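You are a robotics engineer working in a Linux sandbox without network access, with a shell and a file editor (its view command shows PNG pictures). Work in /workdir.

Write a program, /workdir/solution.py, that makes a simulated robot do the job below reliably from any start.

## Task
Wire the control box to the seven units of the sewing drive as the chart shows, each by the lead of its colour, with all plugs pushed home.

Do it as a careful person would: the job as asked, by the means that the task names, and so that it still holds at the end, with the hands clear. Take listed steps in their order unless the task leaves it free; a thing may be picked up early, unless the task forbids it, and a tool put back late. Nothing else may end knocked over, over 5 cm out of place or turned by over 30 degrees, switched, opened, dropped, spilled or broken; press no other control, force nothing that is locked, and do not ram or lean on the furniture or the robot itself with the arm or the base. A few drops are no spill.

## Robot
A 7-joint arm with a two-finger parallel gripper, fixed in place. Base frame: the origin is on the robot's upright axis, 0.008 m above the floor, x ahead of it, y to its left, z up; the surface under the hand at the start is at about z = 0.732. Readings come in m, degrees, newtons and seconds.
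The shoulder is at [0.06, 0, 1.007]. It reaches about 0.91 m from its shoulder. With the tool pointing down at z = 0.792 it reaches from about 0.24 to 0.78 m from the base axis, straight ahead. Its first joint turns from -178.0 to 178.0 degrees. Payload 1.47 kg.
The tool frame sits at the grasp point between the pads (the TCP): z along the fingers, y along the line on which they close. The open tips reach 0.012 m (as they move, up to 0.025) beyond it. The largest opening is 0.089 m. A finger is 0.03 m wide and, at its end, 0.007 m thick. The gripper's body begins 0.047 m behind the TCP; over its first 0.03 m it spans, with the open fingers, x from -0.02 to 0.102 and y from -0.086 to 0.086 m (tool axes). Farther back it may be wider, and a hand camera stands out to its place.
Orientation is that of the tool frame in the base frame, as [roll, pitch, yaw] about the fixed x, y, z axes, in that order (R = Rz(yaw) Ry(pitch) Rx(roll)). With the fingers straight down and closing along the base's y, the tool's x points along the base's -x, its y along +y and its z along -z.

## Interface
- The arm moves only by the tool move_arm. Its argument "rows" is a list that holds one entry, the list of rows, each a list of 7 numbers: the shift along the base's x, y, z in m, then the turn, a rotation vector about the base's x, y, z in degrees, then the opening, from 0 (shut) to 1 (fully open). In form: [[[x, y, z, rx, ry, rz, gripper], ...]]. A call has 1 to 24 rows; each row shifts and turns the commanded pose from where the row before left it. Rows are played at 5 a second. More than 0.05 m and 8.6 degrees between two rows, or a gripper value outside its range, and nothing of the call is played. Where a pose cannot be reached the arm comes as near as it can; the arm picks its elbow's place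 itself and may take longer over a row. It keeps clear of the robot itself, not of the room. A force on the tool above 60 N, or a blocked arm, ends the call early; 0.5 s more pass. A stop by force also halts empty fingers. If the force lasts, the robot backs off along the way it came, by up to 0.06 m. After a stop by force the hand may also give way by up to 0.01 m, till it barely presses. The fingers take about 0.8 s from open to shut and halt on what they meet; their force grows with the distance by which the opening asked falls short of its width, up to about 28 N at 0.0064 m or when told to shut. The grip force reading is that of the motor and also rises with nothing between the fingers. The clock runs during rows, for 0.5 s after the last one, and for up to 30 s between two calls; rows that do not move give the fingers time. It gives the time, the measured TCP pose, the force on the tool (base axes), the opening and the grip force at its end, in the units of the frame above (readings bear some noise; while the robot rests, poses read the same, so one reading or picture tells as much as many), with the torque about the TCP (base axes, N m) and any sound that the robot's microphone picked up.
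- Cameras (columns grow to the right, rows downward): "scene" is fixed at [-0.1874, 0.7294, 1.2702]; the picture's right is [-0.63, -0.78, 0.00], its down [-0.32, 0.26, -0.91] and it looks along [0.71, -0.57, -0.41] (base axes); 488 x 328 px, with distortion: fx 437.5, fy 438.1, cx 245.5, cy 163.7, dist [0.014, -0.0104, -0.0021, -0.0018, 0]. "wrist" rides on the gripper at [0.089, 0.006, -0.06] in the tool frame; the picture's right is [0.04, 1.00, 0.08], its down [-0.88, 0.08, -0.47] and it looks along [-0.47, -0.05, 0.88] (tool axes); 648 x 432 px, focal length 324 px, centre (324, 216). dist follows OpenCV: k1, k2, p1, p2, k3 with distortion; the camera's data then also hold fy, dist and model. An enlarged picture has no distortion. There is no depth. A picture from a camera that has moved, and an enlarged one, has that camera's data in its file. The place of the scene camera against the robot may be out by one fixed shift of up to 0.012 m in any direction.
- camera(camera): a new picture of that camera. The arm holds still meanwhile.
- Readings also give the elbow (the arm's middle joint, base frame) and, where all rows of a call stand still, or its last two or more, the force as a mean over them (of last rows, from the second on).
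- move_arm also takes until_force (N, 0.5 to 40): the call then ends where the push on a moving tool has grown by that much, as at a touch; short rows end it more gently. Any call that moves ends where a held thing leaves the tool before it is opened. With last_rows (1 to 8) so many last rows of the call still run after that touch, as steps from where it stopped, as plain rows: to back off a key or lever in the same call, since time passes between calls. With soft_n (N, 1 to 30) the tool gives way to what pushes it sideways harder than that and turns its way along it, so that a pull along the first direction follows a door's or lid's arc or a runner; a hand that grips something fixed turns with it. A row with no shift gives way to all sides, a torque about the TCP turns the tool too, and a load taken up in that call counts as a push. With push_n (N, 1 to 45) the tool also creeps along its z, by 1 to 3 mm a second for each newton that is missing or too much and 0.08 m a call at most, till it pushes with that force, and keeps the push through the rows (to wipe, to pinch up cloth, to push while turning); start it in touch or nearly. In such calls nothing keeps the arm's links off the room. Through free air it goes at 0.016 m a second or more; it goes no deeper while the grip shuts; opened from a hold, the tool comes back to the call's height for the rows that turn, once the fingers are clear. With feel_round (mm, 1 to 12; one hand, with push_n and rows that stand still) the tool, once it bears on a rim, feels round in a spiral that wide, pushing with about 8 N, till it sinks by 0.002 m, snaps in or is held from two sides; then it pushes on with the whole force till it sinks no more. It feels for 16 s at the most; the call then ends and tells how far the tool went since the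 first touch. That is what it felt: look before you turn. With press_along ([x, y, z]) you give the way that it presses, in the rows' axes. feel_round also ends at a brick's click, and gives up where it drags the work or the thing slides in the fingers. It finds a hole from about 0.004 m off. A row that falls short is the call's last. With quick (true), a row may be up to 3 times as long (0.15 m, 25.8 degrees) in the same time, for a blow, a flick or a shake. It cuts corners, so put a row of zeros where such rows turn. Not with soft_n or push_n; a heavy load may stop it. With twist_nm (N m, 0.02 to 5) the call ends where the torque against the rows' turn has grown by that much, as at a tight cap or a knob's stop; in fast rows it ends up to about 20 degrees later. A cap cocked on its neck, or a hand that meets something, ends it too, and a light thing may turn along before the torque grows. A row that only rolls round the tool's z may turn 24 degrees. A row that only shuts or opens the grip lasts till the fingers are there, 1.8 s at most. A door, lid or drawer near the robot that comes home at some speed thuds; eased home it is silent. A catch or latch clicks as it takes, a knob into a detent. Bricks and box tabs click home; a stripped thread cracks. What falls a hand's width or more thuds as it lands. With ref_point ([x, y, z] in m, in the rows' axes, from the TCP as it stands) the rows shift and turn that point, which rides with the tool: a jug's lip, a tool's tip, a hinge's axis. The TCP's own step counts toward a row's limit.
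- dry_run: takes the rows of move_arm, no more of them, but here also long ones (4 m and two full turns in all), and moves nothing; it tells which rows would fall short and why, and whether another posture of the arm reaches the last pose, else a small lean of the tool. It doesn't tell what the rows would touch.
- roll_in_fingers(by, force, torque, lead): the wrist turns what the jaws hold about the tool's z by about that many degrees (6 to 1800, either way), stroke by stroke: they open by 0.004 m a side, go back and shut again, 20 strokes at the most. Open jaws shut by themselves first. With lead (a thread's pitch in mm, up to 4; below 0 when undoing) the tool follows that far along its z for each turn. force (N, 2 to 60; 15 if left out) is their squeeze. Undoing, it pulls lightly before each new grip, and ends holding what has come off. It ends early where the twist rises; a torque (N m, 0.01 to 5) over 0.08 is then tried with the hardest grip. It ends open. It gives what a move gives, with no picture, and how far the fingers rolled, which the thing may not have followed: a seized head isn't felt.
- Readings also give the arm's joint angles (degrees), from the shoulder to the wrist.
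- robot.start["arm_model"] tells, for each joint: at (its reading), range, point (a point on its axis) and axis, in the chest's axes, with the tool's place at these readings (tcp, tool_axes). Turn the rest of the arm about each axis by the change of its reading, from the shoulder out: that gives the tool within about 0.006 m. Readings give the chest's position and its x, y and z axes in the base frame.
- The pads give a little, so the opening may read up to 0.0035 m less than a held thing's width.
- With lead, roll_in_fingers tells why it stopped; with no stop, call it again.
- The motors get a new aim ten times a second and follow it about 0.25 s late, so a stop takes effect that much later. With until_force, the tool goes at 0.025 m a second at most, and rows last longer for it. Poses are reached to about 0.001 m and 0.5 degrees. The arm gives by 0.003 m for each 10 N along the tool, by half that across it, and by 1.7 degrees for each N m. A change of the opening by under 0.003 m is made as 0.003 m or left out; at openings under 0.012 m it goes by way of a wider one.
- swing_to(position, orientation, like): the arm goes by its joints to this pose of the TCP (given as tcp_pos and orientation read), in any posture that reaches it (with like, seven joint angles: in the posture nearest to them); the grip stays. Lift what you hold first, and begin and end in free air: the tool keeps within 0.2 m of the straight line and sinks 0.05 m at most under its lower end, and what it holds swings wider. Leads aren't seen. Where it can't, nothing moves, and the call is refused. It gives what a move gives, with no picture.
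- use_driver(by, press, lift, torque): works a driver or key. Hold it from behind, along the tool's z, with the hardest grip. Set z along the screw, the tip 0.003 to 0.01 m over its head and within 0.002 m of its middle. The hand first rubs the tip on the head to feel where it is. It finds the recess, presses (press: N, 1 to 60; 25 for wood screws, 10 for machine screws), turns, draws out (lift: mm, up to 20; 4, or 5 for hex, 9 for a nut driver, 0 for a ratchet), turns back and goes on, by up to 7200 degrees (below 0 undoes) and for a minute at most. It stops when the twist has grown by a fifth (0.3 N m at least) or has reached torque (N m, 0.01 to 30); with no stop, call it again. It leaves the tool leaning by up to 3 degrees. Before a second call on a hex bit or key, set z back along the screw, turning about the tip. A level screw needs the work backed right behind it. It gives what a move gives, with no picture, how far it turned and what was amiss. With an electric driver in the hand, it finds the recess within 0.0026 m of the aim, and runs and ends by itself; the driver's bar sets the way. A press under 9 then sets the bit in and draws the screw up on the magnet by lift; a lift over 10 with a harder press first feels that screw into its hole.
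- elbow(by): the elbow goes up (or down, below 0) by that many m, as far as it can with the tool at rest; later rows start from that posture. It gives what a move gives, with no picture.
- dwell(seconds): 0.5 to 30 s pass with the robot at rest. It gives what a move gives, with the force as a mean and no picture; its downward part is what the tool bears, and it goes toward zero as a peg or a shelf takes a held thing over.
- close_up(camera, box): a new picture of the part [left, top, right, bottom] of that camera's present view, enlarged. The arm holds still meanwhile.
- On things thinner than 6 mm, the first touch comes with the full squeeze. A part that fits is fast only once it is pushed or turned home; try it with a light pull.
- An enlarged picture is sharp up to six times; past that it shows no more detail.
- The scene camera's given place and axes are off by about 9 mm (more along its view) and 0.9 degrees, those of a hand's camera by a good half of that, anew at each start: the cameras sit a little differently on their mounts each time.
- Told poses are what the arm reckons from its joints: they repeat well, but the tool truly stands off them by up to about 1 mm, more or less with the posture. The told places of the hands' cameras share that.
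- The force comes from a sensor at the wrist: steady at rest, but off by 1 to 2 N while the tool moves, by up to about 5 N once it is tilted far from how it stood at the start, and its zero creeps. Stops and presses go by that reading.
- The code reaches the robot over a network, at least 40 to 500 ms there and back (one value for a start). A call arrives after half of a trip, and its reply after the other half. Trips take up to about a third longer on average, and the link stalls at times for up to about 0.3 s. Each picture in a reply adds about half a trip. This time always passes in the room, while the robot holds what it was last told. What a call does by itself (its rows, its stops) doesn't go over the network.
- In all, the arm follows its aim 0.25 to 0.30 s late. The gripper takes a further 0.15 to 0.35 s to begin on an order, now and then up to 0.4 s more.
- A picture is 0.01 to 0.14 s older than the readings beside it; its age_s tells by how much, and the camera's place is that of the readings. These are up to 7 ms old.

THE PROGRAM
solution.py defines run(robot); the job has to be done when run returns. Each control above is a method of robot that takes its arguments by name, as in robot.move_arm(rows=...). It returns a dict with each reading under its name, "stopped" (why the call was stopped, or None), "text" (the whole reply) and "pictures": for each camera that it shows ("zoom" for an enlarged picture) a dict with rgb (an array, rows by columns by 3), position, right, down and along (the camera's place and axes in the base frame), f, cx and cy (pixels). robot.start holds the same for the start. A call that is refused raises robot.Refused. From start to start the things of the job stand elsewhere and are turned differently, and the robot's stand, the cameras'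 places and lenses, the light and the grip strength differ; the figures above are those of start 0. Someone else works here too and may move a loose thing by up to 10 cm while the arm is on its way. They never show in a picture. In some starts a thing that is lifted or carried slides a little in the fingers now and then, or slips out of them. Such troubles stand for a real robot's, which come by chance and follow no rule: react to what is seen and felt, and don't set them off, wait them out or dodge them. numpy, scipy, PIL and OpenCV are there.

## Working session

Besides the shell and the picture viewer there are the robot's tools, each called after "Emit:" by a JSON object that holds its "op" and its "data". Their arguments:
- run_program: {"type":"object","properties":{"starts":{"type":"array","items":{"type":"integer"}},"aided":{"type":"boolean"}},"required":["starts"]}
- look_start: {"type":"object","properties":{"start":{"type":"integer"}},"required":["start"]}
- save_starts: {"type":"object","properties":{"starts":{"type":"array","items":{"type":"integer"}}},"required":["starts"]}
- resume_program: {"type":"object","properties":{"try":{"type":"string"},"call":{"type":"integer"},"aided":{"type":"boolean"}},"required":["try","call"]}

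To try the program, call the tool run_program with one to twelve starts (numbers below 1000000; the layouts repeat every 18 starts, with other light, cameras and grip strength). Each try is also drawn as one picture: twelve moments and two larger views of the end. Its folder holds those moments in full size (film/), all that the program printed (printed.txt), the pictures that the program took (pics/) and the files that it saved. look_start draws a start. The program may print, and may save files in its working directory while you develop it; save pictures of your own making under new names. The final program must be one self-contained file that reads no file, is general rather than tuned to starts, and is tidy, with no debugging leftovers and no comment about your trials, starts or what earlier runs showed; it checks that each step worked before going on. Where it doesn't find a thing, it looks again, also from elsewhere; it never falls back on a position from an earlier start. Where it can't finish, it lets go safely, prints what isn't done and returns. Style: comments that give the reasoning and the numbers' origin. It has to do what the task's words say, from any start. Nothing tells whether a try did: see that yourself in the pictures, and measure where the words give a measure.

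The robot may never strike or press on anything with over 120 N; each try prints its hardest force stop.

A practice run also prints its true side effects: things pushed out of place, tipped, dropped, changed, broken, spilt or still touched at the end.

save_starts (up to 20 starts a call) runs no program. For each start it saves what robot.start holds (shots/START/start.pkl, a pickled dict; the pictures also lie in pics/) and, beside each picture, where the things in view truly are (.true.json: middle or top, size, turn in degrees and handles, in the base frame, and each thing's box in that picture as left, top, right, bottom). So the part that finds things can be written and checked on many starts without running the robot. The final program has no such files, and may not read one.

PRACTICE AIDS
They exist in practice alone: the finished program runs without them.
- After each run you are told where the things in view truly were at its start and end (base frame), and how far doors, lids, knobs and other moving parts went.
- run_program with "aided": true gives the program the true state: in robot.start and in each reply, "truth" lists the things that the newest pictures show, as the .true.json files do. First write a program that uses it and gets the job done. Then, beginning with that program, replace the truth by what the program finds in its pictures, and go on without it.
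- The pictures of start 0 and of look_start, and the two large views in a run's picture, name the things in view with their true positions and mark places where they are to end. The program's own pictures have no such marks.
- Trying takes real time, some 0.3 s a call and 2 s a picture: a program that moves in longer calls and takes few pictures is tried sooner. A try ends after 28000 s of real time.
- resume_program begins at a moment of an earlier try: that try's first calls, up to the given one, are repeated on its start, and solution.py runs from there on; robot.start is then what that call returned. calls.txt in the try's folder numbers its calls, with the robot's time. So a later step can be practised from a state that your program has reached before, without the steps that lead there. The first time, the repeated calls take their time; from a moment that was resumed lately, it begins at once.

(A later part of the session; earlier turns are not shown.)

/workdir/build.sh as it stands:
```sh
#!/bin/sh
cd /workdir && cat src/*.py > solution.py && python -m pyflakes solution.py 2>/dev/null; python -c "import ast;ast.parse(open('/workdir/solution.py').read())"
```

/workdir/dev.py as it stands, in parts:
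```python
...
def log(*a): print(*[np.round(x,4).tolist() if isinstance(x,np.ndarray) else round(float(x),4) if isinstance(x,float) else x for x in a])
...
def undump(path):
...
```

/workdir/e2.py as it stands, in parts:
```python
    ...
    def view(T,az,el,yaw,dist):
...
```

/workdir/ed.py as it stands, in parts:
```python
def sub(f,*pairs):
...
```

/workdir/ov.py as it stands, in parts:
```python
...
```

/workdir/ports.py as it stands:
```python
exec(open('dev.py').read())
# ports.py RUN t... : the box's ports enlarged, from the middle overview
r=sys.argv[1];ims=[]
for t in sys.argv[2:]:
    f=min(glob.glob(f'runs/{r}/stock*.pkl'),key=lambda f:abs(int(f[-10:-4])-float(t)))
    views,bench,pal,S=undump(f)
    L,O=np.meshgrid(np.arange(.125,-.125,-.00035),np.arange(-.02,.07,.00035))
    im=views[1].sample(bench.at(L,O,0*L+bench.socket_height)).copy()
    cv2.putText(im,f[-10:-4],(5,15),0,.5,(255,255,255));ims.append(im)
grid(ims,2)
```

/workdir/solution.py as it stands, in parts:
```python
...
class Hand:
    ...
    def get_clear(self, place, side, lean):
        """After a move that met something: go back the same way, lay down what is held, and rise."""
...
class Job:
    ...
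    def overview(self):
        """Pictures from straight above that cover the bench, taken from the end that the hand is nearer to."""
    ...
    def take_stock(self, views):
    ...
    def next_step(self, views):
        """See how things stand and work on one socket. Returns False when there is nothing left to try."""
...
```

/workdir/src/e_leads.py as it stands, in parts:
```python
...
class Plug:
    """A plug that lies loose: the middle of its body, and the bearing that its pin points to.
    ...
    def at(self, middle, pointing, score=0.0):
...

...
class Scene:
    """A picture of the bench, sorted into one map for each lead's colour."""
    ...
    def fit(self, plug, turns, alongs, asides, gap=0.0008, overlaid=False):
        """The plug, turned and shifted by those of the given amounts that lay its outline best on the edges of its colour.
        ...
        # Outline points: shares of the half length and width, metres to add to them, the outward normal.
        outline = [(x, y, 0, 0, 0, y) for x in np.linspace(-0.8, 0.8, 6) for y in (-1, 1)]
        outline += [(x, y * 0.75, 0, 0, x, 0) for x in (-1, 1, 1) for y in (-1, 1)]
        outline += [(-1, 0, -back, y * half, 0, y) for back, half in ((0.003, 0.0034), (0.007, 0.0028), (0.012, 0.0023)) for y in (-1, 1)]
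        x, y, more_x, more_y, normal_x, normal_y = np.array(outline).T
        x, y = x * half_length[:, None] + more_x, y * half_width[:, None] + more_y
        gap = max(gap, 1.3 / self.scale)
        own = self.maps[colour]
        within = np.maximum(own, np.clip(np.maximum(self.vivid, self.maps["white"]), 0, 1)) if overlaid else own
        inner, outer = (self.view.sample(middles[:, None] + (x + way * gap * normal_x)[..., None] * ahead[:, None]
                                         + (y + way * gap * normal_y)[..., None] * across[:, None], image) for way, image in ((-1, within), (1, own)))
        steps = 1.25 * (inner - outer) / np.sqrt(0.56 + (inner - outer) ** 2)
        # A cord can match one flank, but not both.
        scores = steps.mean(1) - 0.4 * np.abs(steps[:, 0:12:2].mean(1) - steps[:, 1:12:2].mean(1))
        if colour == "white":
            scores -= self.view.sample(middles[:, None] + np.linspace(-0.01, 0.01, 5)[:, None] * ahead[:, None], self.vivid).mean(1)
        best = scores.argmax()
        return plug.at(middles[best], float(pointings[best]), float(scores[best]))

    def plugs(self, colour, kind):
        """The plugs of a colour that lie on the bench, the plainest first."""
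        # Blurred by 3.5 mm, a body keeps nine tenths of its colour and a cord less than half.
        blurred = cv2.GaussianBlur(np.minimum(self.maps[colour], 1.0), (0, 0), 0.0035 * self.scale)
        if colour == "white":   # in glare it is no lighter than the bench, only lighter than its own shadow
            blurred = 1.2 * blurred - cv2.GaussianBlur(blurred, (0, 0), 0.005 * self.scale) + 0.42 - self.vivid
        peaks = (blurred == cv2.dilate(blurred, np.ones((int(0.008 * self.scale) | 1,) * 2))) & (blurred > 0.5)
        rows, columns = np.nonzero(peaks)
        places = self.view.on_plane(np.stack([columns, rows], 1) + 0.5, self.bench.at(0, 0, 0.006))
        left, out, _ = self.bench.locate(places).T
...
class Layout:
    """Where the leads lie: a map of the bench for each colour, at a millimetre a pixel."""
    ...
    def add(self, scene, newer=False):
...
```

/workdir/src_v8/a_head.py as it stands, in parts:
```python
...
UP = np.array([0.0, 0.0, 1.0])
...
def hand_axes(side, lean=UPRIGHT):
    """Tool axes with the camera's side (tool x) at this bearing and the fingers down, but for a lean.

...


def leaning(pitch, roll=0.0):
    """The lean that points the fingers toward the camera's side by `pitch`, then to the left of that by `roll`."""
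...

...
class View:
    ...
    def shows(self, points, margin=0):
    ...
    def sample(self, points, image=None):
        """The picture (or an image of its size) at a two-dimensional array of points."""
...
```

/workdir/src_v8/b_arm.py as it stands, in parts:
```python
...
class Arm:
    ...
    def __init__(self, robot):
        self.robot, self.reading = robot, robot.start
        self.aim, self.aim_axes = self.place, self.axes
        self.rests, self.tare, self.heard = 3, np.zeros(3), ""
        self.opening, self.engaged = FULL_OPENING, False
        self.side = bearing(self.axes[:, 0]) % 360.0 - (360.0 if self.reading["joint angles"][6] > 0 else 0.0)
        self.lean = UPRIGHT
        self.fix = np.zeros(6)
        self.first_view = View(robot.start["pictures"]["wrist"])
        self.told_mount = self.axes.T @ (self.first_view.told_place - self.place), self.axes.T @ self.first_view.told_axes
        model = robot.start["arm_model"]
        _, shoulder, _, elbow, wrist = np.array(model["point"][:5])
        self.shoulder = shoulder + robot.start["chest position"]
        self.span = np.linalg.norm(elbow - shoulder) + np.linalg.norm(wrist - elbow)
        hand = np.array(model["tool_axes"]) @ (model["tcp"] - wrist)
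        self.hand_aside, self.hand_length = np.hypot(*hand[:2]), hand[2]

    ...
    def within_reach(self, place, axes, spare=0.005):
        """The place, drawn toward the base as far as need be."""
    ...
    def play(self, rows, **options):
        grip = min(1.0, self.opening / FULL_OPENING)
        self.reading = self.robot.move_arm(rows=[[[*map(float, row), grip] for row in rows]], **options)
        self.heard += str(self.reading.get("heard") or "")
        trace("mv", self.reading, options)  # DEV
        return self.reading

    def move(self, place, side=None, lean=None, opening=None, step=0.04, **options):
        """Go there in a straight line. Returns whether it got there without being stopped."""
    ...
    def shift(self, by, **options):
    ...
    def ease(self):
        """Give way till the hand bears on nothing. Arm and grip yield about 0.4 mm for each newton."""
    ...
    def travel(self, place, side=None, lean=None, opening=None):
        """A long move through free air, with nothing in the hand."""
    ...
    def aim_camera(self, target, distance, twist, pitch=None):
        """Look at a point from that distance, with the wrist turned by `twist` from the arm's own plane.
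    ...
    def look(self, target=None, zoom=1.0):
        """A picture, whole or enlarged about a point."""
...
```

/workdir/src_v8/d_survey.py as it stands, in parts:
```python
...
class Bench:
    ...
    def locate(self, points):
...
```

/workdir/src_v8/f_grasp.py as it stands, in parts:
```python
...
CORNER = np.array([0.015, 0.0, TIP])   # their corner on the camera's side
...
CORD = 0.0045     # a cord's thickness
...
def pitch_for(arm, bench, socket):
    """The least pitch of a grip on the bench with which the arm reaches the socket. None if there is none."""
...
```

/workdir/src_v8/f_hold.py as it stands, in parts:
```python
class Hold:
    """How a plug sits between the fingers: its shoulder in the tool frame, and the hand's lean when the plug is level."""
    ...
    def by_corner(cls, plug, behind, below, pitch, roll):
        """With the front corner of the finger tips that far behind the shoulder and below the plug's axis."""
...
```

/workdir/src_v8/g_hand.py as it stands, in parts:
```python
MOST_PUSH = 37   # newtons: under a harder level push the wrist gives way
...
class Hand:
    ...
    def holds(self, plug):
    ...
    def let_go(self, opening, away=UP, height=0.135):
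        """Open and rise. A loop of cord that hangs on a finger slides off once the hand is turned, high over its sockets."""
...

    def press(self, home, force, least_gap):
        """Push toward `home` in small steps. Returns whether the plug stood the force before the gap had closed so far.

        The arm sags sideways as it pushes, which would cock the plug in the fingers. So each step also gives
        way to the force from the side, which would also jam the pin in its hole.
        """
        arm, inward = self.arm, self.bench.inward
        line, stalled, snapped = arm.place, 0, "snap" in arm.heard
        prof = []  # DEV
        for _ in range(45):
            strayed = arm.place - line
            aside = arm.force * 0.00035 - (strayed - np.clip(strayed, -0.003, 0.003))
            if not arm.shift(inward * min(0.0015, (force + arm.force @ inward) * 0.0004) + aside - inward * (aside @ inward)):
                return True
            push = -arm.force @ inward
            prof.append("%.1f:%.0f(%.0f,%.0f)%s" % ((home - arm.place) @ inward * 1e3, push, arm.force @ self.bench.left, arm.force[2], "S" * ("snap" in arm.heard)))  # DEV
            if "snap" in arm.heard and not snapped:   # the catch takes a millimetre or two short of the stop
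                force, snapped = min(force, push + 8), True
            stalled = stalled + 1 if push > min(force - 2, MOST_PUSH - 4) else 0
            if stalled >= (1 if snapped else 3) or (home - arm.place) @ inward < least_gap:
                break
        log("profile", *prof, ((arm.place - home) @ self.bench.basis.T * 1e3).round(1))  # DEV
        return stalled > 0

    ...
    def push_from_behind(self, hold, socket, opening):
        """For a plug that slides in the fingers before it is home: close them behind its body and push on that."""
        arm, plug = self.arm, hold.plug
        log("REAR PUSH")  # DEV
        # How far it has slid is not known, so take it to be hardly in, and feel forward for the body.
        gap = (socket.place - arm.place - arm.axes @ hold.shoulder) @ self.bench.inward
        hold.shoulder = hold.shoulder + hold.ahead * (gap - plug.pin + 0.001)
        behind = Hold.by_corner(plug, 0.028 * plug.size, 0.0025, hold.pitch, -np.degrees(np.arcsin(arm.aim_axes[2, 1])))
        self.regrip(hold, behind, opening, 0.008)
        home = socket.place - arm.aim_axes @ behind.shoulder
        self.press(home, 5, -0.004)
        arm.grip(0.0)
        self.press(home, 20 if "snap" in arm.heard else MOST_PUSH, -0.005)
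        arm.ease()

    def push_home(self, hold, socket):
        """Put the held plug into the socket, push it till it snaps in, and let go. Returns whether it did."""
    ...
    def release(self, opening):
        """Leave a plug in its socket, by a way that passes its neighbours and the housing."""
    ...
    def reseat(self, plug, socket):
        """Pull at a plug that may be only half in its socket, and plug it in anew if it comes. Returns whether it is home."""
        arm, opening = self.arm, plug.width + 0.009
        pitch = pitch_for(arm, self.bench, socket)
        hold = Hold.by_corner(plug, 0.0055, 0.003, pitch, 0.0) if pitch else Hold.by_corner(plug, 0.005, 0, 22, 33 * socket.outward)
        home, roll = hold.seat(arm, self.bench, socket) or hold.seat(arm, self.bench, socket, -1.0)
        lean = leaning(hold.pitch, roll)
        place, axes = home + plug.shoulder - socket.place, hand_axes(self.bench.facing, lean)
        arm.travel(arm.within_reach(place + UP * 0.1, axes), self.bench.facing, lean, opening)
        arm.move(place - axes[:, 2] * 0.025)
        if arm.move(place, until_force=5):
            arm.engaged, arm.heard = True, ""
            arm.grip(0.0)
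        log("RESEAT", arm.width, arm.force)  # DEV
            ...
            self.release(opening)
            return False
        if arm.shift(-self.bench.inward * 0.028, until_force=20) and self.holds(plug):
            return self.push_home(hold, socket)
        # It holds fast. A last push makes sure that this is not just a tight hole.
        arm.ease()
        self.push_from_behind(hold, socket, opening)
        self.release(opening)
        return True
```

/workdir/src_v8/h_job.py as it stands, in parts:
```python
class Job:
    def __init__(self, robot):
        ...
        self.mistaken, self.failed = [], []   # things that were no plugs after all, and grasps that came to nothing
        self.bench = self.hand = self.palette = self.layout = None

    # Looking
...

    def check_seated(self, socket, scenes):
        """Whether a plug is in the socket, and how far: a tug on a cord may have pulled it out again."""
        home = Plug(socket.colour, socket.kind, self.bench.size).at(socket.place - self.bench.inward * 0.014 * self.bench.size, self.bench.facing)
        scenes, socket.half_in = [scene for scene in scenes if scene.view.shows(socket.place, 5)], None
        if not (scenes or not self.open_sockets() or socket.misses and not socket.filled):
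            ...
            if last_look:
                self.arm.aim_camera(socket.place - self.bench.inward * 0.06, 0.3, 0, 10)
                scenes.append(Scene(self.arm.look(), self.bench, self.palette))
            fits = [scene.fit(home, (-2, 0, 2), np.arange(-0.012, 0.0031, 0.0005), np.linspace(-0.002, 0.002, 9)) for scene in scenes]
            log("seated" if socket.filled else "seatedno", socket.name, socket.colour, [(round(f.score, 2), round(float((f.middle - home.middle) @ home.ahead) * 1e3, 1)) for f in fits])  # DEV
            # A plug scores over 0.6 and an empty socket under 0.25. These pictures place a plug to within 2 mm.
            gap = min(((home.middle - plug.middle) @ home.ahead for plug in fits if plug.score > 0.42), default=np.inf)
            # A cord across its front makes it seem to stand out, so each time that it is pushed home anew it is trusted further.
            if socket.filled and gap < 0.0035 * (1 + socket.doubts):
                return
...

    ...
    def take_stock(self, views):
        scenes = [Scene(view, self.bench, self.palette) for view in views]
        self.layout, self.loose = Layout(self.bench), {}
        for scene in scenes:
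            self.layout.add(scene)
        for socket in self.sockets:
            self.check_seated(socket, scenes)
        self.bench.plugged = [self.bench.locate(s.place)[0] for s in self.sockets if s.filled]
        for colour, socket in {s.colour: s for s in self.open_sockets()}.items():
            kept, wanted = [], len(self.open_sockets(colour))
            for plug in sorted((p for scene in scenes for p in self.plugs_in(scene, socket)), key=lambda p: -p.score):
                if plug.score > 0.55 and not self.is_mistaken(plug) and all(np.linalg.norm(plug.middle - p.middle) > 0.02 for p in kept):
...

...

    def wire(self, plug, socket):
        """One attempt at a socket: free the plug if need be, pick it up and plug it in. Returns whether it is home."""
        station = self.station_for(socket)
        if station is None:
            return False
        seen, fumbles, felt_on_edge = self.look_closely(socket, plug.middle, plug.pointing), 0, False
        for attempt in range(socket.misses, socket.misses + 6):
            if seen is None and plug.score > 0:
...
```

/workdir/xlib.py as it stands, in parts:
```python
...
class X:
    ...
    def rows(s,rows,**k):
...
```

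```bash
cd /workdir && cat > /tmp/e.py <<'EOF'
from ed import *
sub('e_leads.py',
('''        within = np.maximum(own, np.clip(np.maximum(self.vivid, self.maps["white"]), 0, 1)) if overlaid else own
''','''        within = np.maximum(own, self.vivid) if overlaid else own
'''),
('''    def plugs(self, colour, kind):
''','''    def cord_at(self, hole):
        """Whether a cord lies where a plug's shoulder would pinch it. A white one is at least half again as light as the face."""
        aside, up = np.meshgrid(*[np.arange(-0.016, 0.0161, 0.001)] * 2)
        patch = hole - self.bench.inward * CORD / 2 + aside[..., None] * self.bench.left + up[..., None] * UP
        light = self.view.sample(patch).min(2)
        cord = (self.view.sample(patch, self.vivid) > 0.5) | (light > 1.35 * np.median(light))
        return np.sum(cord & (np.hypot(aside, up) < 0.0085)) > 5

    def plugs(self, colour, kind):
'''))
sub('b_arm.py',
('''        self.rests, self.tare, self.heard = 3, np.zeros(3), ""
''','''        self.rests, self.tare = 3, np.zeros(3)
        self.heard, self.popped = "", False   # a plug snaps as it goes home, and pops as it comes out again
'''),
('''        self.heard += str(self.reading.get("heard") or "")
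''','''        self.heard += str(self.reading.get("heard") or "")
        self.popped |= "pop" in self.heard
'''))
sub('g_hand.py',
('''    def press(self, home, force, least_gap):
''','''    def wipe(self, socket):
        """Run the fingers down the face, 1.5 mm off it. A loop of cord that leans there takes the bend and stays down."""
        arm = self.arm
        lean = leaning(max(22, pitch_for(arm, self.bench, socket) or 37))   # so the gripper's body and the camera pass the housing
        axes = hand_axes(self.bench.facing, lean)
        level = arm.within_reach(socket.place - self.bench.inward * 0.0015 - UP * 0.028 - axes @ CORNER, axes) + UP * 0.028
        arm.travel(level + UP * 0.08, self.bench.facing, lean, 0.003)
        arm.move(level + UP * 0.04)
        arm.move(level - UP * 0.028, until_force=4)
        log("WIPE", self.bench.locate(arm.place + arm.axes @ CORNER), arm.force)  # DEV
        arm.shift(UP * 0.002 - self.bench.inward * 0.02, until_force=4)
        self.let_go(0.006)

    def press(self, home, force, least_gap):
'''),
('''        """For a plug that slides in the fingers before it is home: close them behind its body and push on that."""
''','''        """For a plug that slides in the fingers: close them behind its body and push on that. Returns whether it stood the push."""
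'''),
('''        self.press(home, 20 if "snap" in arm.heard else MOST_PUSH, -0.005)
        arm.ease()
''','''        firm = self.press(home, 20 if "snap" in arm.heard else MOST_PUSH, -0.005)
        arm.ease()
        return firm
'''),
('''            if not arm.shift(inward * min(0.0015, (force + arm.force @ inward) * 0.0004) + aside - inward * (aside @ inward)):
                return True
''','''            if not arm.shift(inward * min(0.0015, (force + arm.force @ inward) * 0.0004) + aside - inward * (aside @ inward)):
                return "left the tool" not in str(arm.reading["stopped"])
'''),
('''        hold = Hold.by_corner(plug, 0.0055, 0.003, pitch, 0.0) if pitch''','''        # It may droop, so the fingers reach well below the hole.
        hold = Hold.by_corner(plug, 0.0055, 0.008, pitch, 0.0) if pitch'''),
('''        if arm.shift(-self.bench.inward * 0.028, until_force=20) and self.holds(plug):
            return self.push_home(hold, socket)
        # It holds fast. A last push makes sure that this is not just a tight hole.
        arm.ease()
        self.push_from_behind(hold, socket, opening)
        self.release(opening)
        return True
''','''        # One that was home before is not pulled at, unless a plug has been heard to come out.
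        if (arm.popped or not socket.doubts) and arm.shift(-self.bench.inward * 0.028, until_force=20):
            return self.push_home(hold, socket)
        # If it holds fast, a last push makes sure that this is not just a tight hole.
        arm.ease()
        home = arm.width > plug.width - 0.002 and self.push_from_behind(hold, socket, opening)
        self.release(opening)
        return home or "snap" in arm.heard
'''))
sub('h_job.py',
('''        self.bench = self.hand = self.palette = self.layout = None
''','''        self.bench = self.hand = self.palette = self.layout = self.scenes = None
'''),
('''    def check_seated(self, socket, scenes):
''','''    def look_at(self, socket):
        self.arm.aim_camera(socket.place - self.bench.inward * 0.06, 0.3, 0, 10)
        return Scene(self.arm.look(), self.bench, self.palette)

    def check_seated(self, socket):
'''),
('''[scene for scene in scenes if scene.view.shows(socket.place, 5)], None''','''[scene for scene in self.scenes if scene.view.shows(socket.place, 5)], None'''),
('''                self.arm.aim_camera(socket.place - self.bench.inward * 0.06, 0.3, 0, 10)
                scenes.append(Scene(self.arm.look(), self.bench, self.palette))
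            fits = [scene.fit(home, (-2, 0, 2), np.arange(-0.012, 0.0031, 0.0005), np.linspace(-0.002, 0.002, 9)) for scene in scenes]
''','''                scenes.append(self.look_at(socket))
            # It is placed with a regard for cords that lie over it, but scored by its own colour alone.
            fits = [scene.fit(home, (-2, 0, 2), np.arange(-0.012, 0.0031, 0.0005), np.linspace(-0.002, 0.002, 9), overlaid=True) for scene in scenes]
            fits = [scene.fit(plug, [0], [0], [0]) for scene, plug in zip(scenes, fits)]
'''),
('''            # A cord across its front makes it seem to stand out, so each time that it is pushed home anew it is trusted further.
''','''            # The white cord across its front makes it seem to stand out, so each time that it is pushed home anew it is trusted further.
'''),
('''        scenes = [Scene(view, self.bench, self.palette) for view in views]
        self.layout, self.loose = Layout(self.bench), {}
        for scene in scenes:
            self.layout.add(scene)
        for socket in self.sockets:
            self.check_seated(socket, scenes)
''','''        self.scenes = [Scene(view, self.bench, self.palette) for view in views]
        self.layout, self.loose = Layout(self.bench), {}
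        for scene in self.scenes:
            self.layout.add(scene)
        for socket in self.sockets:
            self.check_seated(socket)
'''),
('''sorted((p for scene in scenes for p in''','''sorted((p for scene in self.scenes for p in'''),
('''    def wire(self, plug, socket):
''','''    def clear_hole(self, socket):
        """Wipe away a cord that leans on the face by the hole, and would keep the plug from going home."""
        scene = min(self.scenes, key=lambda scene: np.linalg.norm(scene.view.place - socket.place))
        for wipes in range(2):
            if wipes or not scene.view.shows(socket.place, 12):
                scene = self.look_at(socket)
            if not scene.cord_at(socket.place):
                break
            self.hand.wipe(socket)

    def wire(self, plug, socket):
'''),
('''        if station is None:
            return False
''','''        if station is None:
            return False
        self.clear_hole(socket)
'''))
EOF
python3 -c "import sys;sys.path.insert(0,'.');exec(open('/tmp/e.py').read())"
cat > t55.py <<'EOF'
exec(open('dev.py').read())
N=0;rows=[]
for r in sorted(glob.glob('runs/04[45]_*')+glob.glob('runs/037_*')):
    fs=sorted(glob.glob(f'{r}/stock*.pkl'))
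    for f in fs[3],fs[9],fs[-1]:
        views,bench,pal,S=undump(f);scs=[Scene(v,bench,pal) for v in views]
        for n,p,c,k,fl in S:
            sc=min(scs,key=lambda s:np.linalg.norm(s.view.place-p))
            if fl:
                home=Plug(c,k,bench.size).at(p-bench.inward*.014*bench.size,bench.facing)
                fits=[s.fit(s.fit(home,(-2,0,2),np.arange(-.012,.0031,.0005),np.linspace(-.002,.002,9),overlaid=True),[0],[0],[0]) for s in scs if s.view.shows(p,5)]
                if fits:
                    gap=min(((home.middle-q.middle)@home.ahead for q in fits if q.score>.42),default=np.inf);rows.append(gap*1e3)
                    if gap>.0022: print('gap',f,n,gap,[q.score for q in fits])
            elif sc.view.shows(p,12):
                N+=1
                if sc.cord_at(p): print('cord',f,n)
print(N,len(rows),np.percentile(rows,[0,1,50,99]))
EOF
time python3 t55.py
```

```text
gap runs/037_start58/stock001308.pkl port 2 0.007477981454292004 [0.5352995991706848]
cord runs/037_start65/stock000315.pkl port 4
cord runs/044_start79/stock000406.pkl port 4
cord runs/045_start105/stock000271.pkl port 6
gap runs/045_start114/stock000739.pkl port 6 0.003980113559725162 [0.735578715801239]
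cord runs/045_start97/stock000319.pkl port 3
cord runs/045_start97/stock000319.pkl port 4
476 792 [-2.9807 -2.1026 -0.0523  1.534 ]
real	0m35.785s
user	0m34.839s
sys	0m1.190s
```

```bash
cd /workdir && cat > /tmp/e.py <<'EOF'
from ed import *
sub('g_hand.py',
('''and arm.shift(-self.bench.inward * 0.028, until_force=20):
''','''and arm.shift(-self.bench.inward * 0.028, until_force=20) and self.holds(plug):
'''),
('''        home = arm.width > plug.width - 0.002 and self.push_from_behind(hold, socket, opening)
        self.release(opening)
        return home or "snap" in arm.heard
''','''        firm = self.push_from_behind(hold, socket, opening)
        self.release(opening)
        return firm or "snap" in arm.heard
'''))
EOF
python3 -c "import sys;sys.path.insert(0,'.');exec(open('/tmp/e.py').read())"
python3 ports.py 045_start114 650 739 820 2033; grep "camera" runs/045_start105/calls.txt | awk '$2>224 && $2<228'; grep "camera" runs/045_start97/calls.txt | awk '$2>560 && $2<564'
```

```text
160 224.3 s camera
162 226.8 s camera
375 562.7 s camera
```

View /workdir/v/m.png

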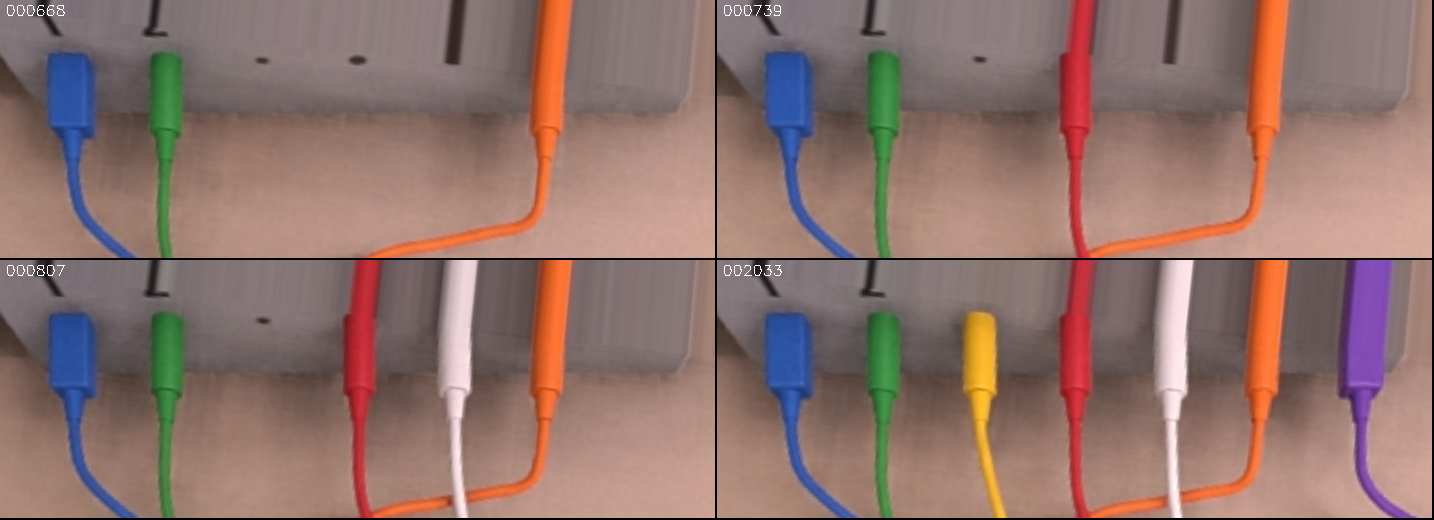

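```bash
cd /workdir && printf "045_start97 251.6 red\n045_start105 226.8 orange\n" > resume.txt && cat > resume_body.py <<'EOF'
for s in job.sockets: s.misses = 0 if s.colour == COL else 99
for _ in range(2):
    try:
        if not job.next_step(job.overview()): break
    except Caught as caught:
        job.hand.get_clear(*caught.args)
job.take_stock(job.overview())
EOF
./build.sh; cat resume_tail.py >> solution.py
```

```text
(no output)
```

Emit:
{"op": "resume_program", "data": {"try": "045_start97", "call": 161, "aided": true}}

```text
start 97: the program ran to its end; ended at 430 s after 120 calls; force stops 0; side effects: none; picture: runs/047_start97/film.png
truly, at the start (base frame, m): blue lead middle [0.497, 0.203, 0.742]; blue plug middle [0.496, 0.456, 0.745], turned -9.0 degrees; blue plug middle [0.491, -0.047, 0.744], turned -167.0 degrees; green lead middle [0.581, 0.18, 0.741]; green plug middle [0.538, 0.435, 0.744], turned 9.0 degrees; green plug middle [0.62, -0.075, 0.744], turned -171.0 degrees; yellow lead middle [0.394, 0.24, 0.741]; yellow plug middle [0.354, 0.481, 0.744], turned -16.0 degrees; yellow plug middle [0.405, -0.008, 0.744], turned 162.0 degrees; red lead middle [0.536, 0.078, 0.741]; red plug middle [0.566, 0.331, 0.745], turned 4.0 degrees; red plug middle [0.498, -0.175, 0.744], turned 172.0 degrees; white lead middle [0.3, 0.068, 0.732]; white plug middle [0.346, 0.278, 0.745], turned -71.0 degrees; white plug middle [0.378, -0.166, 0.744], turned -158.0 degrees; orange lead middle [0.516, 0.311, 0.742]
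truly, at the end (base frame, m): blue lead middle [0.496, 0.202, 0.742]; blue plug middle [0.496, 0.456, 0.745], turned -8.0 degrees; blue plug middle [0.49, -0.05, 0.744], turned -170.0 degrees; green lead middle [0.567, 0.25, 0.759]; green plug middle [0.604, 0.366, 0.782], turned -86.0 degrees; green plug middle [0.611, 0.251, 0.782], turned -87.0 degrees; yellow lead middle [0.394, 0.24, 0.741]; yellow plug middle [0.354, 0.481, 0.744], turned -16.0 degrees; yellow plug middle [0.405, -0.008, 0.744], turned 162.0 degrees; red lead middle [0.539, 0.062, 0.759]; red plug middle [0.613, 0.182, 0.782], turned -86.0 degrees; red plug middle [0.629, -0.083, 0.782], turned 86.0 degrees; white lead middle [0.3, 0.068, 0.732]; white plug middle [0.346, 0.278, 0.745], turned -71.0 degrees; orange lead middle [0.503, 0.307, 0.741]; orange plug middle [0.446, 0.556, 0.744], turned 15.0 degrees
```

Emit:
{"op": "resume_program", "data": {"try": "045_start105", "call": 162, "aided": true}}

```text
start 105: the program ran to its end; ended at 365 s after 102 calls; force stops 1, the hardest at 60 N; side effects: none; picture: runs/048_start105/film.png
truly, at the start (base frame, m): blue lead middle [0.38, 0.238, 0.749]; blue plug middle [0.365, 0.495, 0.752], turned 3.0 degrees; blue plug middle [0.39, -0.018, 0.752], turned -177.0 degrees; green lead middle [0.449, 0.135, 0.749]; green plug middle [0.399, 0.387, 0.752], turned 11.0 degrees; green plug middle [0.497, -0.118, 0.752], turned -168.0 degrees; yellow lead middle [0.321, 0.156, 0.75]; yellow plug middle [0.319, 0.411, 0.752], turned -8.0 degrees; yellow plug middle [0.321, -0.098, 0.752], turned 172.0 degrees; red lead middle [0.432, 0.079, 0.75]; red plug middle [0.463, 0.333, 0.752], turned -5.0 degrees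; red plug middle [0.399, -0.174, 0.752], turned 172.0 degrees; white lead middle [0.333, 0.067, 0.751]; white plug middle [0.349, 0.321, 0.752], turned 5.0 degrees; white plug middle [0.28, -0.181, 0.752], turned 161.0 degrees; orange lead middle [0.531, 0.211, 0.749]
truly, at the end (base frame, m): blue lead middle [0.377, 0.238, 0.749]; blue plug middle [0.365, 0.495, 0.752], turned 3.0 degrees; blue plug middle [0.389, -0.018, 0.752], turned -169.0 degrees; green lead middle [0.449, 0.135, 0.749]; green plug middle [0.4, 0.387, 0.752], turned 11.0 degrees; green plug middle [0.497, -0.118, 0.752], turned -168.0 degrees; yellow lead middle [0.307, 0.158, 0.75]; yellow plug middle [0.315, 0.415, 0.752], turned -7.0 degrees; yellow plug middle [0.318, -0.098, 0.752], turned -171.0 degrees; red lead middle [0.419, 0.079, 0.75]; red plug middle [0.462, 0.33, 0.752], turned -8.0 degrees; red plug middle [0.399, -0.175, 0.752], turned 176.0 degrees; white lead middle [0.316, 0.065, 0.751]; white plug middle [0.351, 0.316, 0.752], turned -1.0 degrees; white plug middle [0.279, -0.186, 0.752], turned 165.0 degrees; orange lead middle [0.426, 0.0, 0.768]
```

```bash
cd /workdir && ./build.sh; for r in 047_start97 048_start105; do grep -v "^   \|^seatedno\|^truth\|^stock" runs/$r/log.txt | cut -c1-230; done
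```

```text
seated port 2 green [(0.77, -0.5), (0.74, -2.0)]
seated the unit for port 2 green [(0.91, -1.0)]
===== 266.8 port 4 red
WIPE [0.0001, 0.0016, 0.0166] [-0.5, 0.3, 0.2]
close red [([0.1528, 0.0558, 0.006], 74, 0.94, 0)]
plan 7 False (7, -4, 0) 0
take 7 -4 0.0 height 0.0002 width 0.0112 wanted 0.0115
plug in port 4 red [0.0207, 0.0, 0.0249] 7 0.0
held red [-0.6, 0.21, -0.5] 0.5 0.7144 0.0
profile 10.5:0(-0,0) 9.6:0(-0,0) 8.9:1(1,-0) 8.0:3(-0,1) 7.8:4(-0,0) 6.9:6(-1,0) 6.9:6(-1,1) [0.3, 6.9, 0.1]
profile -0.5:8(-1,2) -0.7:9(-1,1) -1.4:12(-1,2) [-0.6, -1.4, -0.8]
profile 5.4:12(-1,2) 4.8:16(-0,3) 4.3:18(-1,2) 4.3:18(-0,1) 2.0:17(-1,0) 1.3:19(-0,0) -0.2:19(1,1)S -0.2:22(-1,1)S -0.3:25(-0,2)S -0.4:26(-1,2)S [-0.0, -0.4, 0.4]
RESULT port 4 red True
seated port 2 green [(0.94, 0.5), (0.8, -2.0)]
seated the unit for port 2 green [(0.88, -1.0)]
seated port 4 red [(0.93, 0.5), (0.73, -2.0)]
===== 363.8 the unit for port 4 red
close red [([-0.3469, 0.1611, 0.006], -105, 0.94, 0)]
plan 7 False (7, 0, 0) 0
take 7 0 0.0 height 0.0004 width 0.0116 wanted 0.0115
plug in the unit for port 4 red [0.021, 0.0, 0.024] 7 -0.0
held red [0.16, 0.58, -0.5] 0.0 0.6517 0.0
profile 11.8:-0(1,-0) 9.5:-0(1,-0) 9.1:1(0,0) 8.0:4(-0,0) 8.0:4(-0,0) 7.4:6(-0,1) [0.3, 7.4, -0.6]
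profile -0.6:8(1,1) -1.3:10(1,2) [-0.5, -1.3, 0.0]
profile 6.0:11(-0,2) 5.7:13(0,2) 5.2:15(0,2) 4.8:16(0,2) 4.3:19(1,3) 2.5:16(0,0) 0.9:17(-1,0)S -0.1:19(0,1)S -0.2:21(-1,1)S -0.3:25(0,2)S [0.0, -0.3, 0.2]
RESULT the unit for port 4 red True
seated port 2 green [(0.93, 1.0), (0.79, -2.0)]
seated the unit for port 2 green [(0.91, -0.5)]
seated port 4 red [(0.95, -0.5), (0.78, -2.0)]
seated the unit for port 4 red [(0.96, 0.5), (0.82, 0.5)]
seated the unit for port 6 orange [(0.95, -0.5), (0.93, 0.0)]
===== 235.8 port 6 orange
RESEAT 0.0112 [-0.1, -0.26, -0.15]
plug in port 6 orange [0.0214, 0.0, 0.0176] 7 0.0
held orange [2.04, 0.37, 0.5] -9.5 0.7466 0.0
seated the unit for port 6 orange [(0.94, 0.0), (0.96, -0.0)]
===== 272.8 port 6 orange
close orange [([-0.0745, 0.1138, 0.006], -45, 0.97, 0)]
plan 7 False (7, 0, 5) 1
take 7 0 0.0 height 0.0007 width 0.0112 wanted 0.0112
plug in port 6 orange [0.0204, 0.0, 0.0244] 7 0.0
held orange [-0.92, 0.29, 0.0] 0.5 0.73 0.0
profile 10.9:0(-0,0) 9.8:1(-0,-0) 9.4:2(0,0) 8.3:4(1,0) 8.0:5(-1,0) 8.0:5(-1,0) [0.4, 8.0, 0.1]
profile -0.6:8(-0,2) -1.0:9(1,2) [0.2, -1.0, -0.4]
profile 6.2:11(-1,2) 6.1:12(0,1) 5.6:15(0,3) 5.1:16(0,2) 4.7:18(0,0) 3.9:18(0,1) 3.0:19(0,0) 0.3:16(-1,-1) -1.4:17(-1,0)S -1.7:19(-1,0)S -2.8:20(0,1)S [0.5, -2.8, -0.8]
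REAR PUSH
regrip 0.0084 [0.16, -0.19, -0.3]
profile 7.1:-0(-0,-0)S 5.6:-0(-0,-0)S 4.3:-0(0,0)S 2.9:-0(-0,0)S 1.1:0(-0,0)S -0.3:-0(-0,-0)S -0.9:3(-0,1)S -1.1:4(-1,2)S [0.9, -1.1, -1.5]
profile -1.1:7(-1,2)S -1.2:8(1,2)S -1.3:13(-0,4)S -1.3:14(0,3)S -1.6:18(-1,3)S -1.6:18(0,2)S -1.8:18(-0,1)S [0.9, -1.8, -1.2]
RESULT port 6 orange True
seated port 6 orange [(0.91, -1.0), (0.97, 0.0)]
seated the unit for port 6 orange [(0.93, -1.0), (0.95, -0.1)]
```

```bash
cd /workdir && ./sq 045 | sed 's/stopped in row[^|]*line, //g; s/c0 w1[0-4][0-9]* =True/./g' | cut -c1-1100
```

```text
-- 045_start101
| . | c0 body w152 . | c0 w096 c0 body w109 . | c0 body w112 . | c0 cord w036 blind blind . | c0 body w c0 body w109 . | c0 w c0 body w109 . | c0 w112 REAR PUSH =True | . | . | . | . | c0 w112 REAR PUSH =True | c0 w112 REAR PUSH =True
-- 045_start103
| c0 cord w035 blind blind . | c0 body w112 . | c0 cord w035 c0 w112 CARRY HIGH 0.0112 [-0.5, 0.8, -0.4] CARRY FAILED 0.0112  | . | c0 w112 REAR PUSH =True | c0 cord w032 SNAG [0.8, 3.9, -1.4] blind . | c0 cord w027 blind . | . | c0 body w145 . | . | . | . | c0 w112 REAR PUSH =True | . | .
-- 045_start105
| c0 w112 REAR PUSH =True | c0 w108 REAR PUSH =False | RESEAT 0.0104 [0.1, 0.02, -0.2] REAR PUSH UNSEATED port 6 | RESEAT 0.0108 [-0.41, 0.11, -0.07] REAR PUSH UNSEATED port 6 | RESEAT 0.0 [-0.25, -0.47, 0.18] | c0 w112 | c0 w112 REAR PUSH =True | . | . | c0 w112 REAR PUSH =True | . | . | c0 cord w032 c90 cord w029 c90 body w123 HELD FAST 0.0036 c90 body w c90 body w c90 cord w c0 | c0 cord w032 . | . | . | . | c0 body w112 . | . | c0 body w141 HELD FAST 0.0141 c90 body w141 HELD FAST 0.0141 .
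-- 045_start106
| . | . | . | . | . | . | c0 body w112 . | . | . | c0 body w143 . | . | c0 cord w029 blind c0 cord w029 . | . | .
-- 045_start107
| c0 cord w036 c0 w116 REAR PUSH =True | c0 w116 REAR PUSH =True | c0 w116 REAR PUSH =True | c0 w116 REAR PUSH =True | . | c0 body w145 . | c0 w112 REAR PUSH =True | c0 w116 REAR PUSH =True | . | . | c0 w116 REAR PUSH =True | . | c0 w c0 body w112 . | c0 w c0 body w112 c0 w112 REAR PUSH =True
-- 045_start114
| c0 w108 REAR PUSH =True | . | . | c0 w c0 body w14 . | . | . | . | . | . | . | . | . | . | c0 w c0 body w14 HELD FAST 0.0144 c0 w14 CARRY HIGH 0.014 [-0.8, 3.5, -0.4] CARRY FAILED 0.014 a SNAG [0.1, 1.9, -0.8] | c0 cord w036 blind blind c0 w c0 body w c0 body w c0 cord w02 c90 body w14 c0 | c20 w148 REAR PUSH =False | c20 w116 c20 body w172 c0 w116 c20 w c20 w18 | c20 w112 c20 cord w c20 w176 w148 | c20 w112 c20 body w176 c0 w176 =True
-- 045_start90
| c0 body w16 . | c0 body w163 . | c0 w c0 body w118 . | . | c90 body w c90 body w122 c90 w068 rolled -53 c90 body w144 . | . | c0 w c0 body w118 . | . | . | . | . | . | . | .
-- 045_start93
| . | . | c0 body w112 . | c0 cord w036 c0 cord w c0 cord w c0 cord w c0 cord w c0 cord w c0 | c0 body w116 . | . | c0 cord w032 . | . | blind blind cord w036 . | . | . | . | . | . | .
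-- 045_start94
| . | . | . | . | . | c0 w c0 body w117 . | . | . | c0 w148 CARRY HIGH 0.0148 [2.7, -1.3, -0.9] CARRY FAILED 0.0148  CAUGHT [9.3, -3.1, -6.8] SNAG [3.7, -1.8, -2.4] | c90 body w c0 body w148 HELD FAST 0.0148 c0 cord w c0 body w148 HELD FAST 0.0148 SNAG [3.0, -0.6, -1.3] c0 w c0 body w148 HELD FAST 0.0148 c0 | . | c0 cord w036 . | . | . | . | .
-- 045_start96
| . | . | . | c0 w c0 body w141 . | . | c0 w c0 body w112 . | . | . | . | . | c0 body w112 . | . | . | c0 w c0 body w141 HELD FAST 0.0147 c0 w c0 body w141 HELD FAST 0.0141 c0 w144 CARRY HIGH 0.0144 [-1.3, 4.3, -0.6] CARRY FAILED 0.0144  CAUGHT [2.7, 15.3, -13.2] SNAG [-0.6, 4.7, -2.8] | c20 cord w035 c0 body w147 .
-- 045_start97
| . | c0 body w112 . | . | c0 body w c0 cord w036 c0 cord w c0 body w c0 body w c0 cord w c0 | c0 w116 REAR PUSH =True UNSEATED port 4 | RESEAT 0.0116 [-0.34, -0.13, 0.21] REAR PUSH | c0 w c0 body w116 . | c0 body w116 . | . | c20 body w181 SNAG [1.4, -3.5, -1.2] . | . | . | . | c0 w112 REAR PUSH =True UNSEATED port 4 | RESEAT 0.0116 [0.2, 0.03, 0.22] | c0 w c0 cord w036 blind c0 cord w032 c0 w116 REAR PUSH =False | RESEAT 0.0112 [-0.28, -0.05, 0.2] =True | . | .
-- 045_start98
| c0 body w109 . | c0 w112 REAR PUSH =True | c0 body w109 . | c0 w112 REAR PUSH =True | . | c0 w112 REAR PUSH =False | RESEAT 0.0112 [-0.26, -0.3, -0.1] =True | c0 cord w036 blind c0 cord w028 blind c0 body w112 c0 cord w028 c0 w109 | c0 cord w011 . | c0 w c0 body w14 . | . | . | . | c0 w112 REAR PUSH =True | . | c0 w112 REAR PUSH =True
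```

```bash
cd /workdir && cat src/c_marks.py; head -c 1500 solution.py | head -20; python3 -m pyflakes --version; python3 -m pycodestyle --version
```

```text
def darkness(rgb, radius):
    """How much darker each pixel is than the surface round it (0 to 1), for marks up to that radius."""
    grey = cv2.GaussianBlur(rgb.astype(np.float32).mean(2), (0, 0), 0.7)
    surface = cv2.morphologyEx(grey, cv2.MORPH_CLOSE, disc(radius))
    return 1.0 - grey / np.maximum(surface, 1.0)


def dark_marks(view, distance):
    """Print and holes seen from about that distance: their middle pixels and their areas in pixels."""
    scale = view.f / distance
    dark = darkness(view.rgb, max(4, 0.009 * scale))
    count, labels, stats, _ = cv2.connectedComponentsWithStats((dark > 0.22).astype(np.uint8))
    middles, areas = [], []
    for i in range(1, count):
        x, y, w, h, area = stats[i]
        if area < 4 or max(w, h) > 0.034 * scale or min(x, y) < 2 or x + w > view.size[0] - 2 or y + h > view.size[1] - 2:
            continue
        patch = np.where(labels[y:y + h, x:x + w] == i, dark[y:y + h, x:x + w], 0.0)
        depth = np.percentile(patch[patch > 0], 90)
        if depth > 0.3:
            # The edge lies where half the mark's own darkness is reached, whatever the blur.
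            cover = np.clip(2.0 * patch / depth - 0.5, 0.0, 1.0)
            row, column = ndimage.center_of_mass(cover)
            middles.append((x + column + 0.5, y + row + 0.5))
            areas.append(cover.sum())
    return np.array(middles).reshape(-1, 2), np.array(areas)


def rows_of_seven(view, pixels, height):
    """Rows of seven evenly spaced marks that run across the robot's view, each from left to right.

    The box bears three such rows: its sockets, the digits over them and the digits on its top. A level
    row stays even on whatever level plane it is cast, so the height need only be roughly right.
    """
    usable = np.flatnonzero(view.ray(pixels)[:, 2] < -0.2)
    points = view.on_plane(pixels[usable], UP * height)[:, :2]
    gaps = np.linalg.norm(points[:, None] - points[None], axis=2)
    rows = []
    for i, j in zip(*np.nonzero((gaps > 6 * 0.026) & (gaps < 6 * 0.044))):
        span, middle = points[j] - points[i], (points[i] + points[j]) / 2
        if abs(wrap(bearing(span) - bearing(middle) + 90)) > 45:
            continue
        length = gaps[i, j]
        along = (points - points[i]) @ span / length
        aside = np.abs((points - points[i]) @ np.array([-span[1], span[0]]) / length)
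        members = np.flatnonzero((aside < 0.004) & (along > -0.02) & (along < length + 0.02))
        if len(members) == 7:
            members = members[np.argsort(along[members])]
            if np.abs(along[members] - np.linspace(0, length, 7)).max() < 0.003:
                rows.append(usable[members])
    return rows



# The leads' hues in a picture that is divided by a pale surface's colour, which takes out the colour cast.
HUES = {"red": 0.0, "orange": 24.0, "yellow": 52.0, "green": 140.0, "blue": 225.0, "purple": 257.0}


def chart_rows(view, bench):
    """The chart's lines from top to bottom: the lead's colour and a picture of the unit's name. None if unclear."""
    # The chart stands 0.2 m behind the faces and leans back by 30 degrees. It is redrawn at 0.8 mm a pixel.
    down = -(bench.inward * 0.5 + UP * 0.866)
    x, y = np.arange(-0.26, 0.26, 0.0008), np.arange(-0.2, 0.16, 0.0008)
    grid = bench.at(0, -0.2, 0.13) - x[None, :, None] * bench.left + y[:, None, None] * down
    sheet = view.sample(grid) * view.shows(grid)[..., None]
    paper = np.percentile(sheet[150:330, 200:450], 70, axis=(0, 1))
    hue, saturation, value = np.moveaxis(cv2.cvtColor((sheet / paper).astype(np.float32), cv2.COLOR_RGB2HSV), -1, 0)
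    count, labels, stats, middles = cv2.connectedComponentsWithStats(((saturation > 0.4) & (value > 0.22)).astype(np.uint8))
    bars = [i for i in range(1, count) if 70 < stats[i, 2] < 170 and 6 < stats[i, 3] < 26 and stats[i, 4] > 0.6 * stats[i, 2] * stats[i, 3]]
    bars = sorted((i for i in bars if abs(middles[i, 0] - np.median(middles[bars, 0])) < 15), key=lambda i: middles[i, 1])
    if len(bars) != len(HUES):
        return None
    seen = np.array([np.angle(np.exp(1j * np.radians(hue[labels == i])).mean(), deg=True) for i in bars])
    names = [list(HUES)[k] for k in linear_sum_assignment(wrap(seen[:, None] - list(HUES.values())) ** 2)[1]]
    levels = list(middles[bars, 1])
    pitch = np.median(np.diff(levels))
    ink = darkness(sheet, 7)
    ink /= np.percentile(ink[int(levels[0]):int(levels[-1]), int(middles[bars[0], 0]) + 90:][:, :200], 98)
    start, length = int(np.median(stats[bars, 0] + stats[bars, 2])), int(np.median(stats[bars, 2]))

    def strip(level, first, last):
        return ink[max(0, int(level - 0.36 * pitch + 0.5)):int(level + 0.36 * pitch + 1.5), first:last]

    # The white bar is only outlined. It is in a gap between the others or, failing that, next to them.
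    gap = int(np.argmax(np.diff(levels)))
    if levels[gap + 1] - levels[gap] > 1.6 * pitch:
        line, level = gap + 1, (levels[gap] + levels[gap + 1]) / 2
    elif (strip(levels[-1] + pitch, start, start + length) > 0.4).mean() > 0.05:
        line, level = len(levels), levels[-1] + pitch
    else:
        line, level = 0, levels[0] - pitch
    names.insert(line, "white")
    levels.insert(line, level)
    rows = []
    for name, level in zip(names, levels):
        # Right of the bar stand two words, the colour's and the unit's.
        text = strip(level, start + 3, start + int(2.5 * length))
        words = ndimage.find_objects(ndimage.label(ndimage.binary_dilation((text > 0.4).sum(0) > 1, iterations=7))[0])
        if len(words) < 2:
            return None
        word = text[:, words[1][0]]
        inked = np.flatnonzero((word > 0.4).sum(1) > 4)
        if len(inked) < 8 or word.shape[1] < 40:
            return None
        rows.append((name, word[inked[0]:inked[-1] + 1, 6:-6]))
    return rows


def likeness(word, label):
    """How well a word from the chart matches the print on a label (up to 1), at whatever size."""
    best = 0.0
    for width in np.arange(0.45, 0.95, 0.015) * label.shape[1]:
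        for stretch in (0.85, 1.0, 1.15):
            size = int(width), int(width * stretch * word.shape[0] / word.shape[1])
            if size[1] <= label.shape[0] - 6:
                template = np.pad(cv2.resize(word, size, interpolation=cv2.INTER_AREA), ((3, 3), (0, 0)))
                match = cv2.matchTemplate(label, cv2.GaussianBlur(template, (0, 0), 0.8), cv2.TM_CCOEFF_NORMED)
                middle = match.shape[1] // 2   # a label is centred over its socket
                best = max(best, float(match[:, max(0, middle - 4):middle + 5].max()))
    return best
import cv2
import numpy as np
from scipy import ndimage
from scipy.optimize import least_squares, linear_sum_assignment
from scipy.sparse.csgraph import dijkstra
from scipy.spatial.transform import Rotation

UP = np.array([0.0, 0.0, 1.0])
UPRIGHT = np.zeros(3)


def unit(v):
    return np.asarray(v, float) / np.linalg.norm(v)


def heading(degrees):
    """The level unit vector with this bearing from the base's x, or one for each of many."""
    angle = np.radians(degrees)
    return np.stack([np.cos(angle), np.sin(angle), 0 * angle], -1)
python3.13: No module named pyflakes
python3.13: No module named pycodestyle
```

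```bash
cd /workdir && for r in 045_start114 045_start96 045_start94; do ./lg $r 150 | awk '/=====/{p=($0~/purple/)} p' | grep "=====\|^by \|HELD\|CARRY\|RESULT"; done; python3 ov.py 045_start114 1080 1150 1310 1560 2033; cp v/m.png v/m1.png
```

```text
===== 953.9 the unit for port 7 purple
RESULT the unit for port 7 purple True
===== 1018.5 port 7 purple
by body 46.0 11 0.014 [-0.0312, 0.216, 0.006] 20.0 0.0199
HELD FAST 0.0144
CARRY HIGH 0.014 [-0.8, 3.5, -0.4]
CARRY FAILED 0.014 stopped in row 5: the force on the tool changed by as much as was asked; the commanded pose now lies on the row's line, as far alon
===== 1141.5 port 7 purple
by cord [-0.2857, 0.1668, 0.0022] [-0.0377, -0.0466, 0.0] [-0.0597, 0.1391, 0.006] 11.4135 0.0052 0.0156
by body 208.0 188 0.008 [-0.0226, 0.2016, 0.006] 40.0 0.0227
by body 203 203 0.0 [-0.0218, 0.2031, 0.006] 40.0 0.0226
by cord [-0.2715, 0.1715, 0.0022] [-0.179, -0.0189, 0.0] [-0.1965, 0.1655, 0.006] 2.9989 0.008 0.0138
by body 94.0 54 -0.016 [-0.1458, 0.2881, 0.006] -160.0 0.1681
===== 1346.0 port 7 purple
RESULT port 7 purple False
===== 1553.8 port 7 purple
by body 0 0 0.0 [-0.0376, 0.224, 0.006] 160.0 0.1744
===== 1781.0 port 7 purple
by cord [-0.3121, 0.1568, 0.0022] [-0.0325, -0.0731, 0.0] [-0.1155, 0.1405, 0.006] 38.8077 0.1143 0.0144
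===== 1894.6 port 7 purple
by body 0 0 0.0 [-0.0232, 0.2053, 0.006] 100.0 0.1878
RESULT port 7 purple True
===== 1142.2 the unit for port 7 purple
RESULT the unit for port 7 purple True
===== 1214.4 port 7 purple
by body 52.0 2 0.02 [-0.0325, 0.2188, 0.006] 20.0 0.02
HELD FAST 0.0147
by body 36.0 1 0.014 [-0.0309, 0.2142, 0.006] 0.0 0.0216
HELD FAST 0.0141
CARRY HIGH 0.0144 [-1.3, 4.3, -0.6]
CARRY FAILED 0.0144 stopped in row 5: the force on the tool changed by as much as was asked; the commanded pose now lies on the row's line, as far alo
===== 1421.0 port 7 purple
by cord [-0.2725, 0.173, 0.0022] [-0.0243, -0.0548, 0.0] [-0.0577, 0.145, 0.006] 19.1788 0.0076 0.0144
by body 108.0 88 -0.008 [-0.0332, 0.2172, 0.006] 40.0 0.0261
RESULT port 7 purple True
===== 977.2 the unit for port 7 purple
RESULT the unit for port 7 purple True
===== 1153.0 port 7 purple
RESULT port 7 purple True
```

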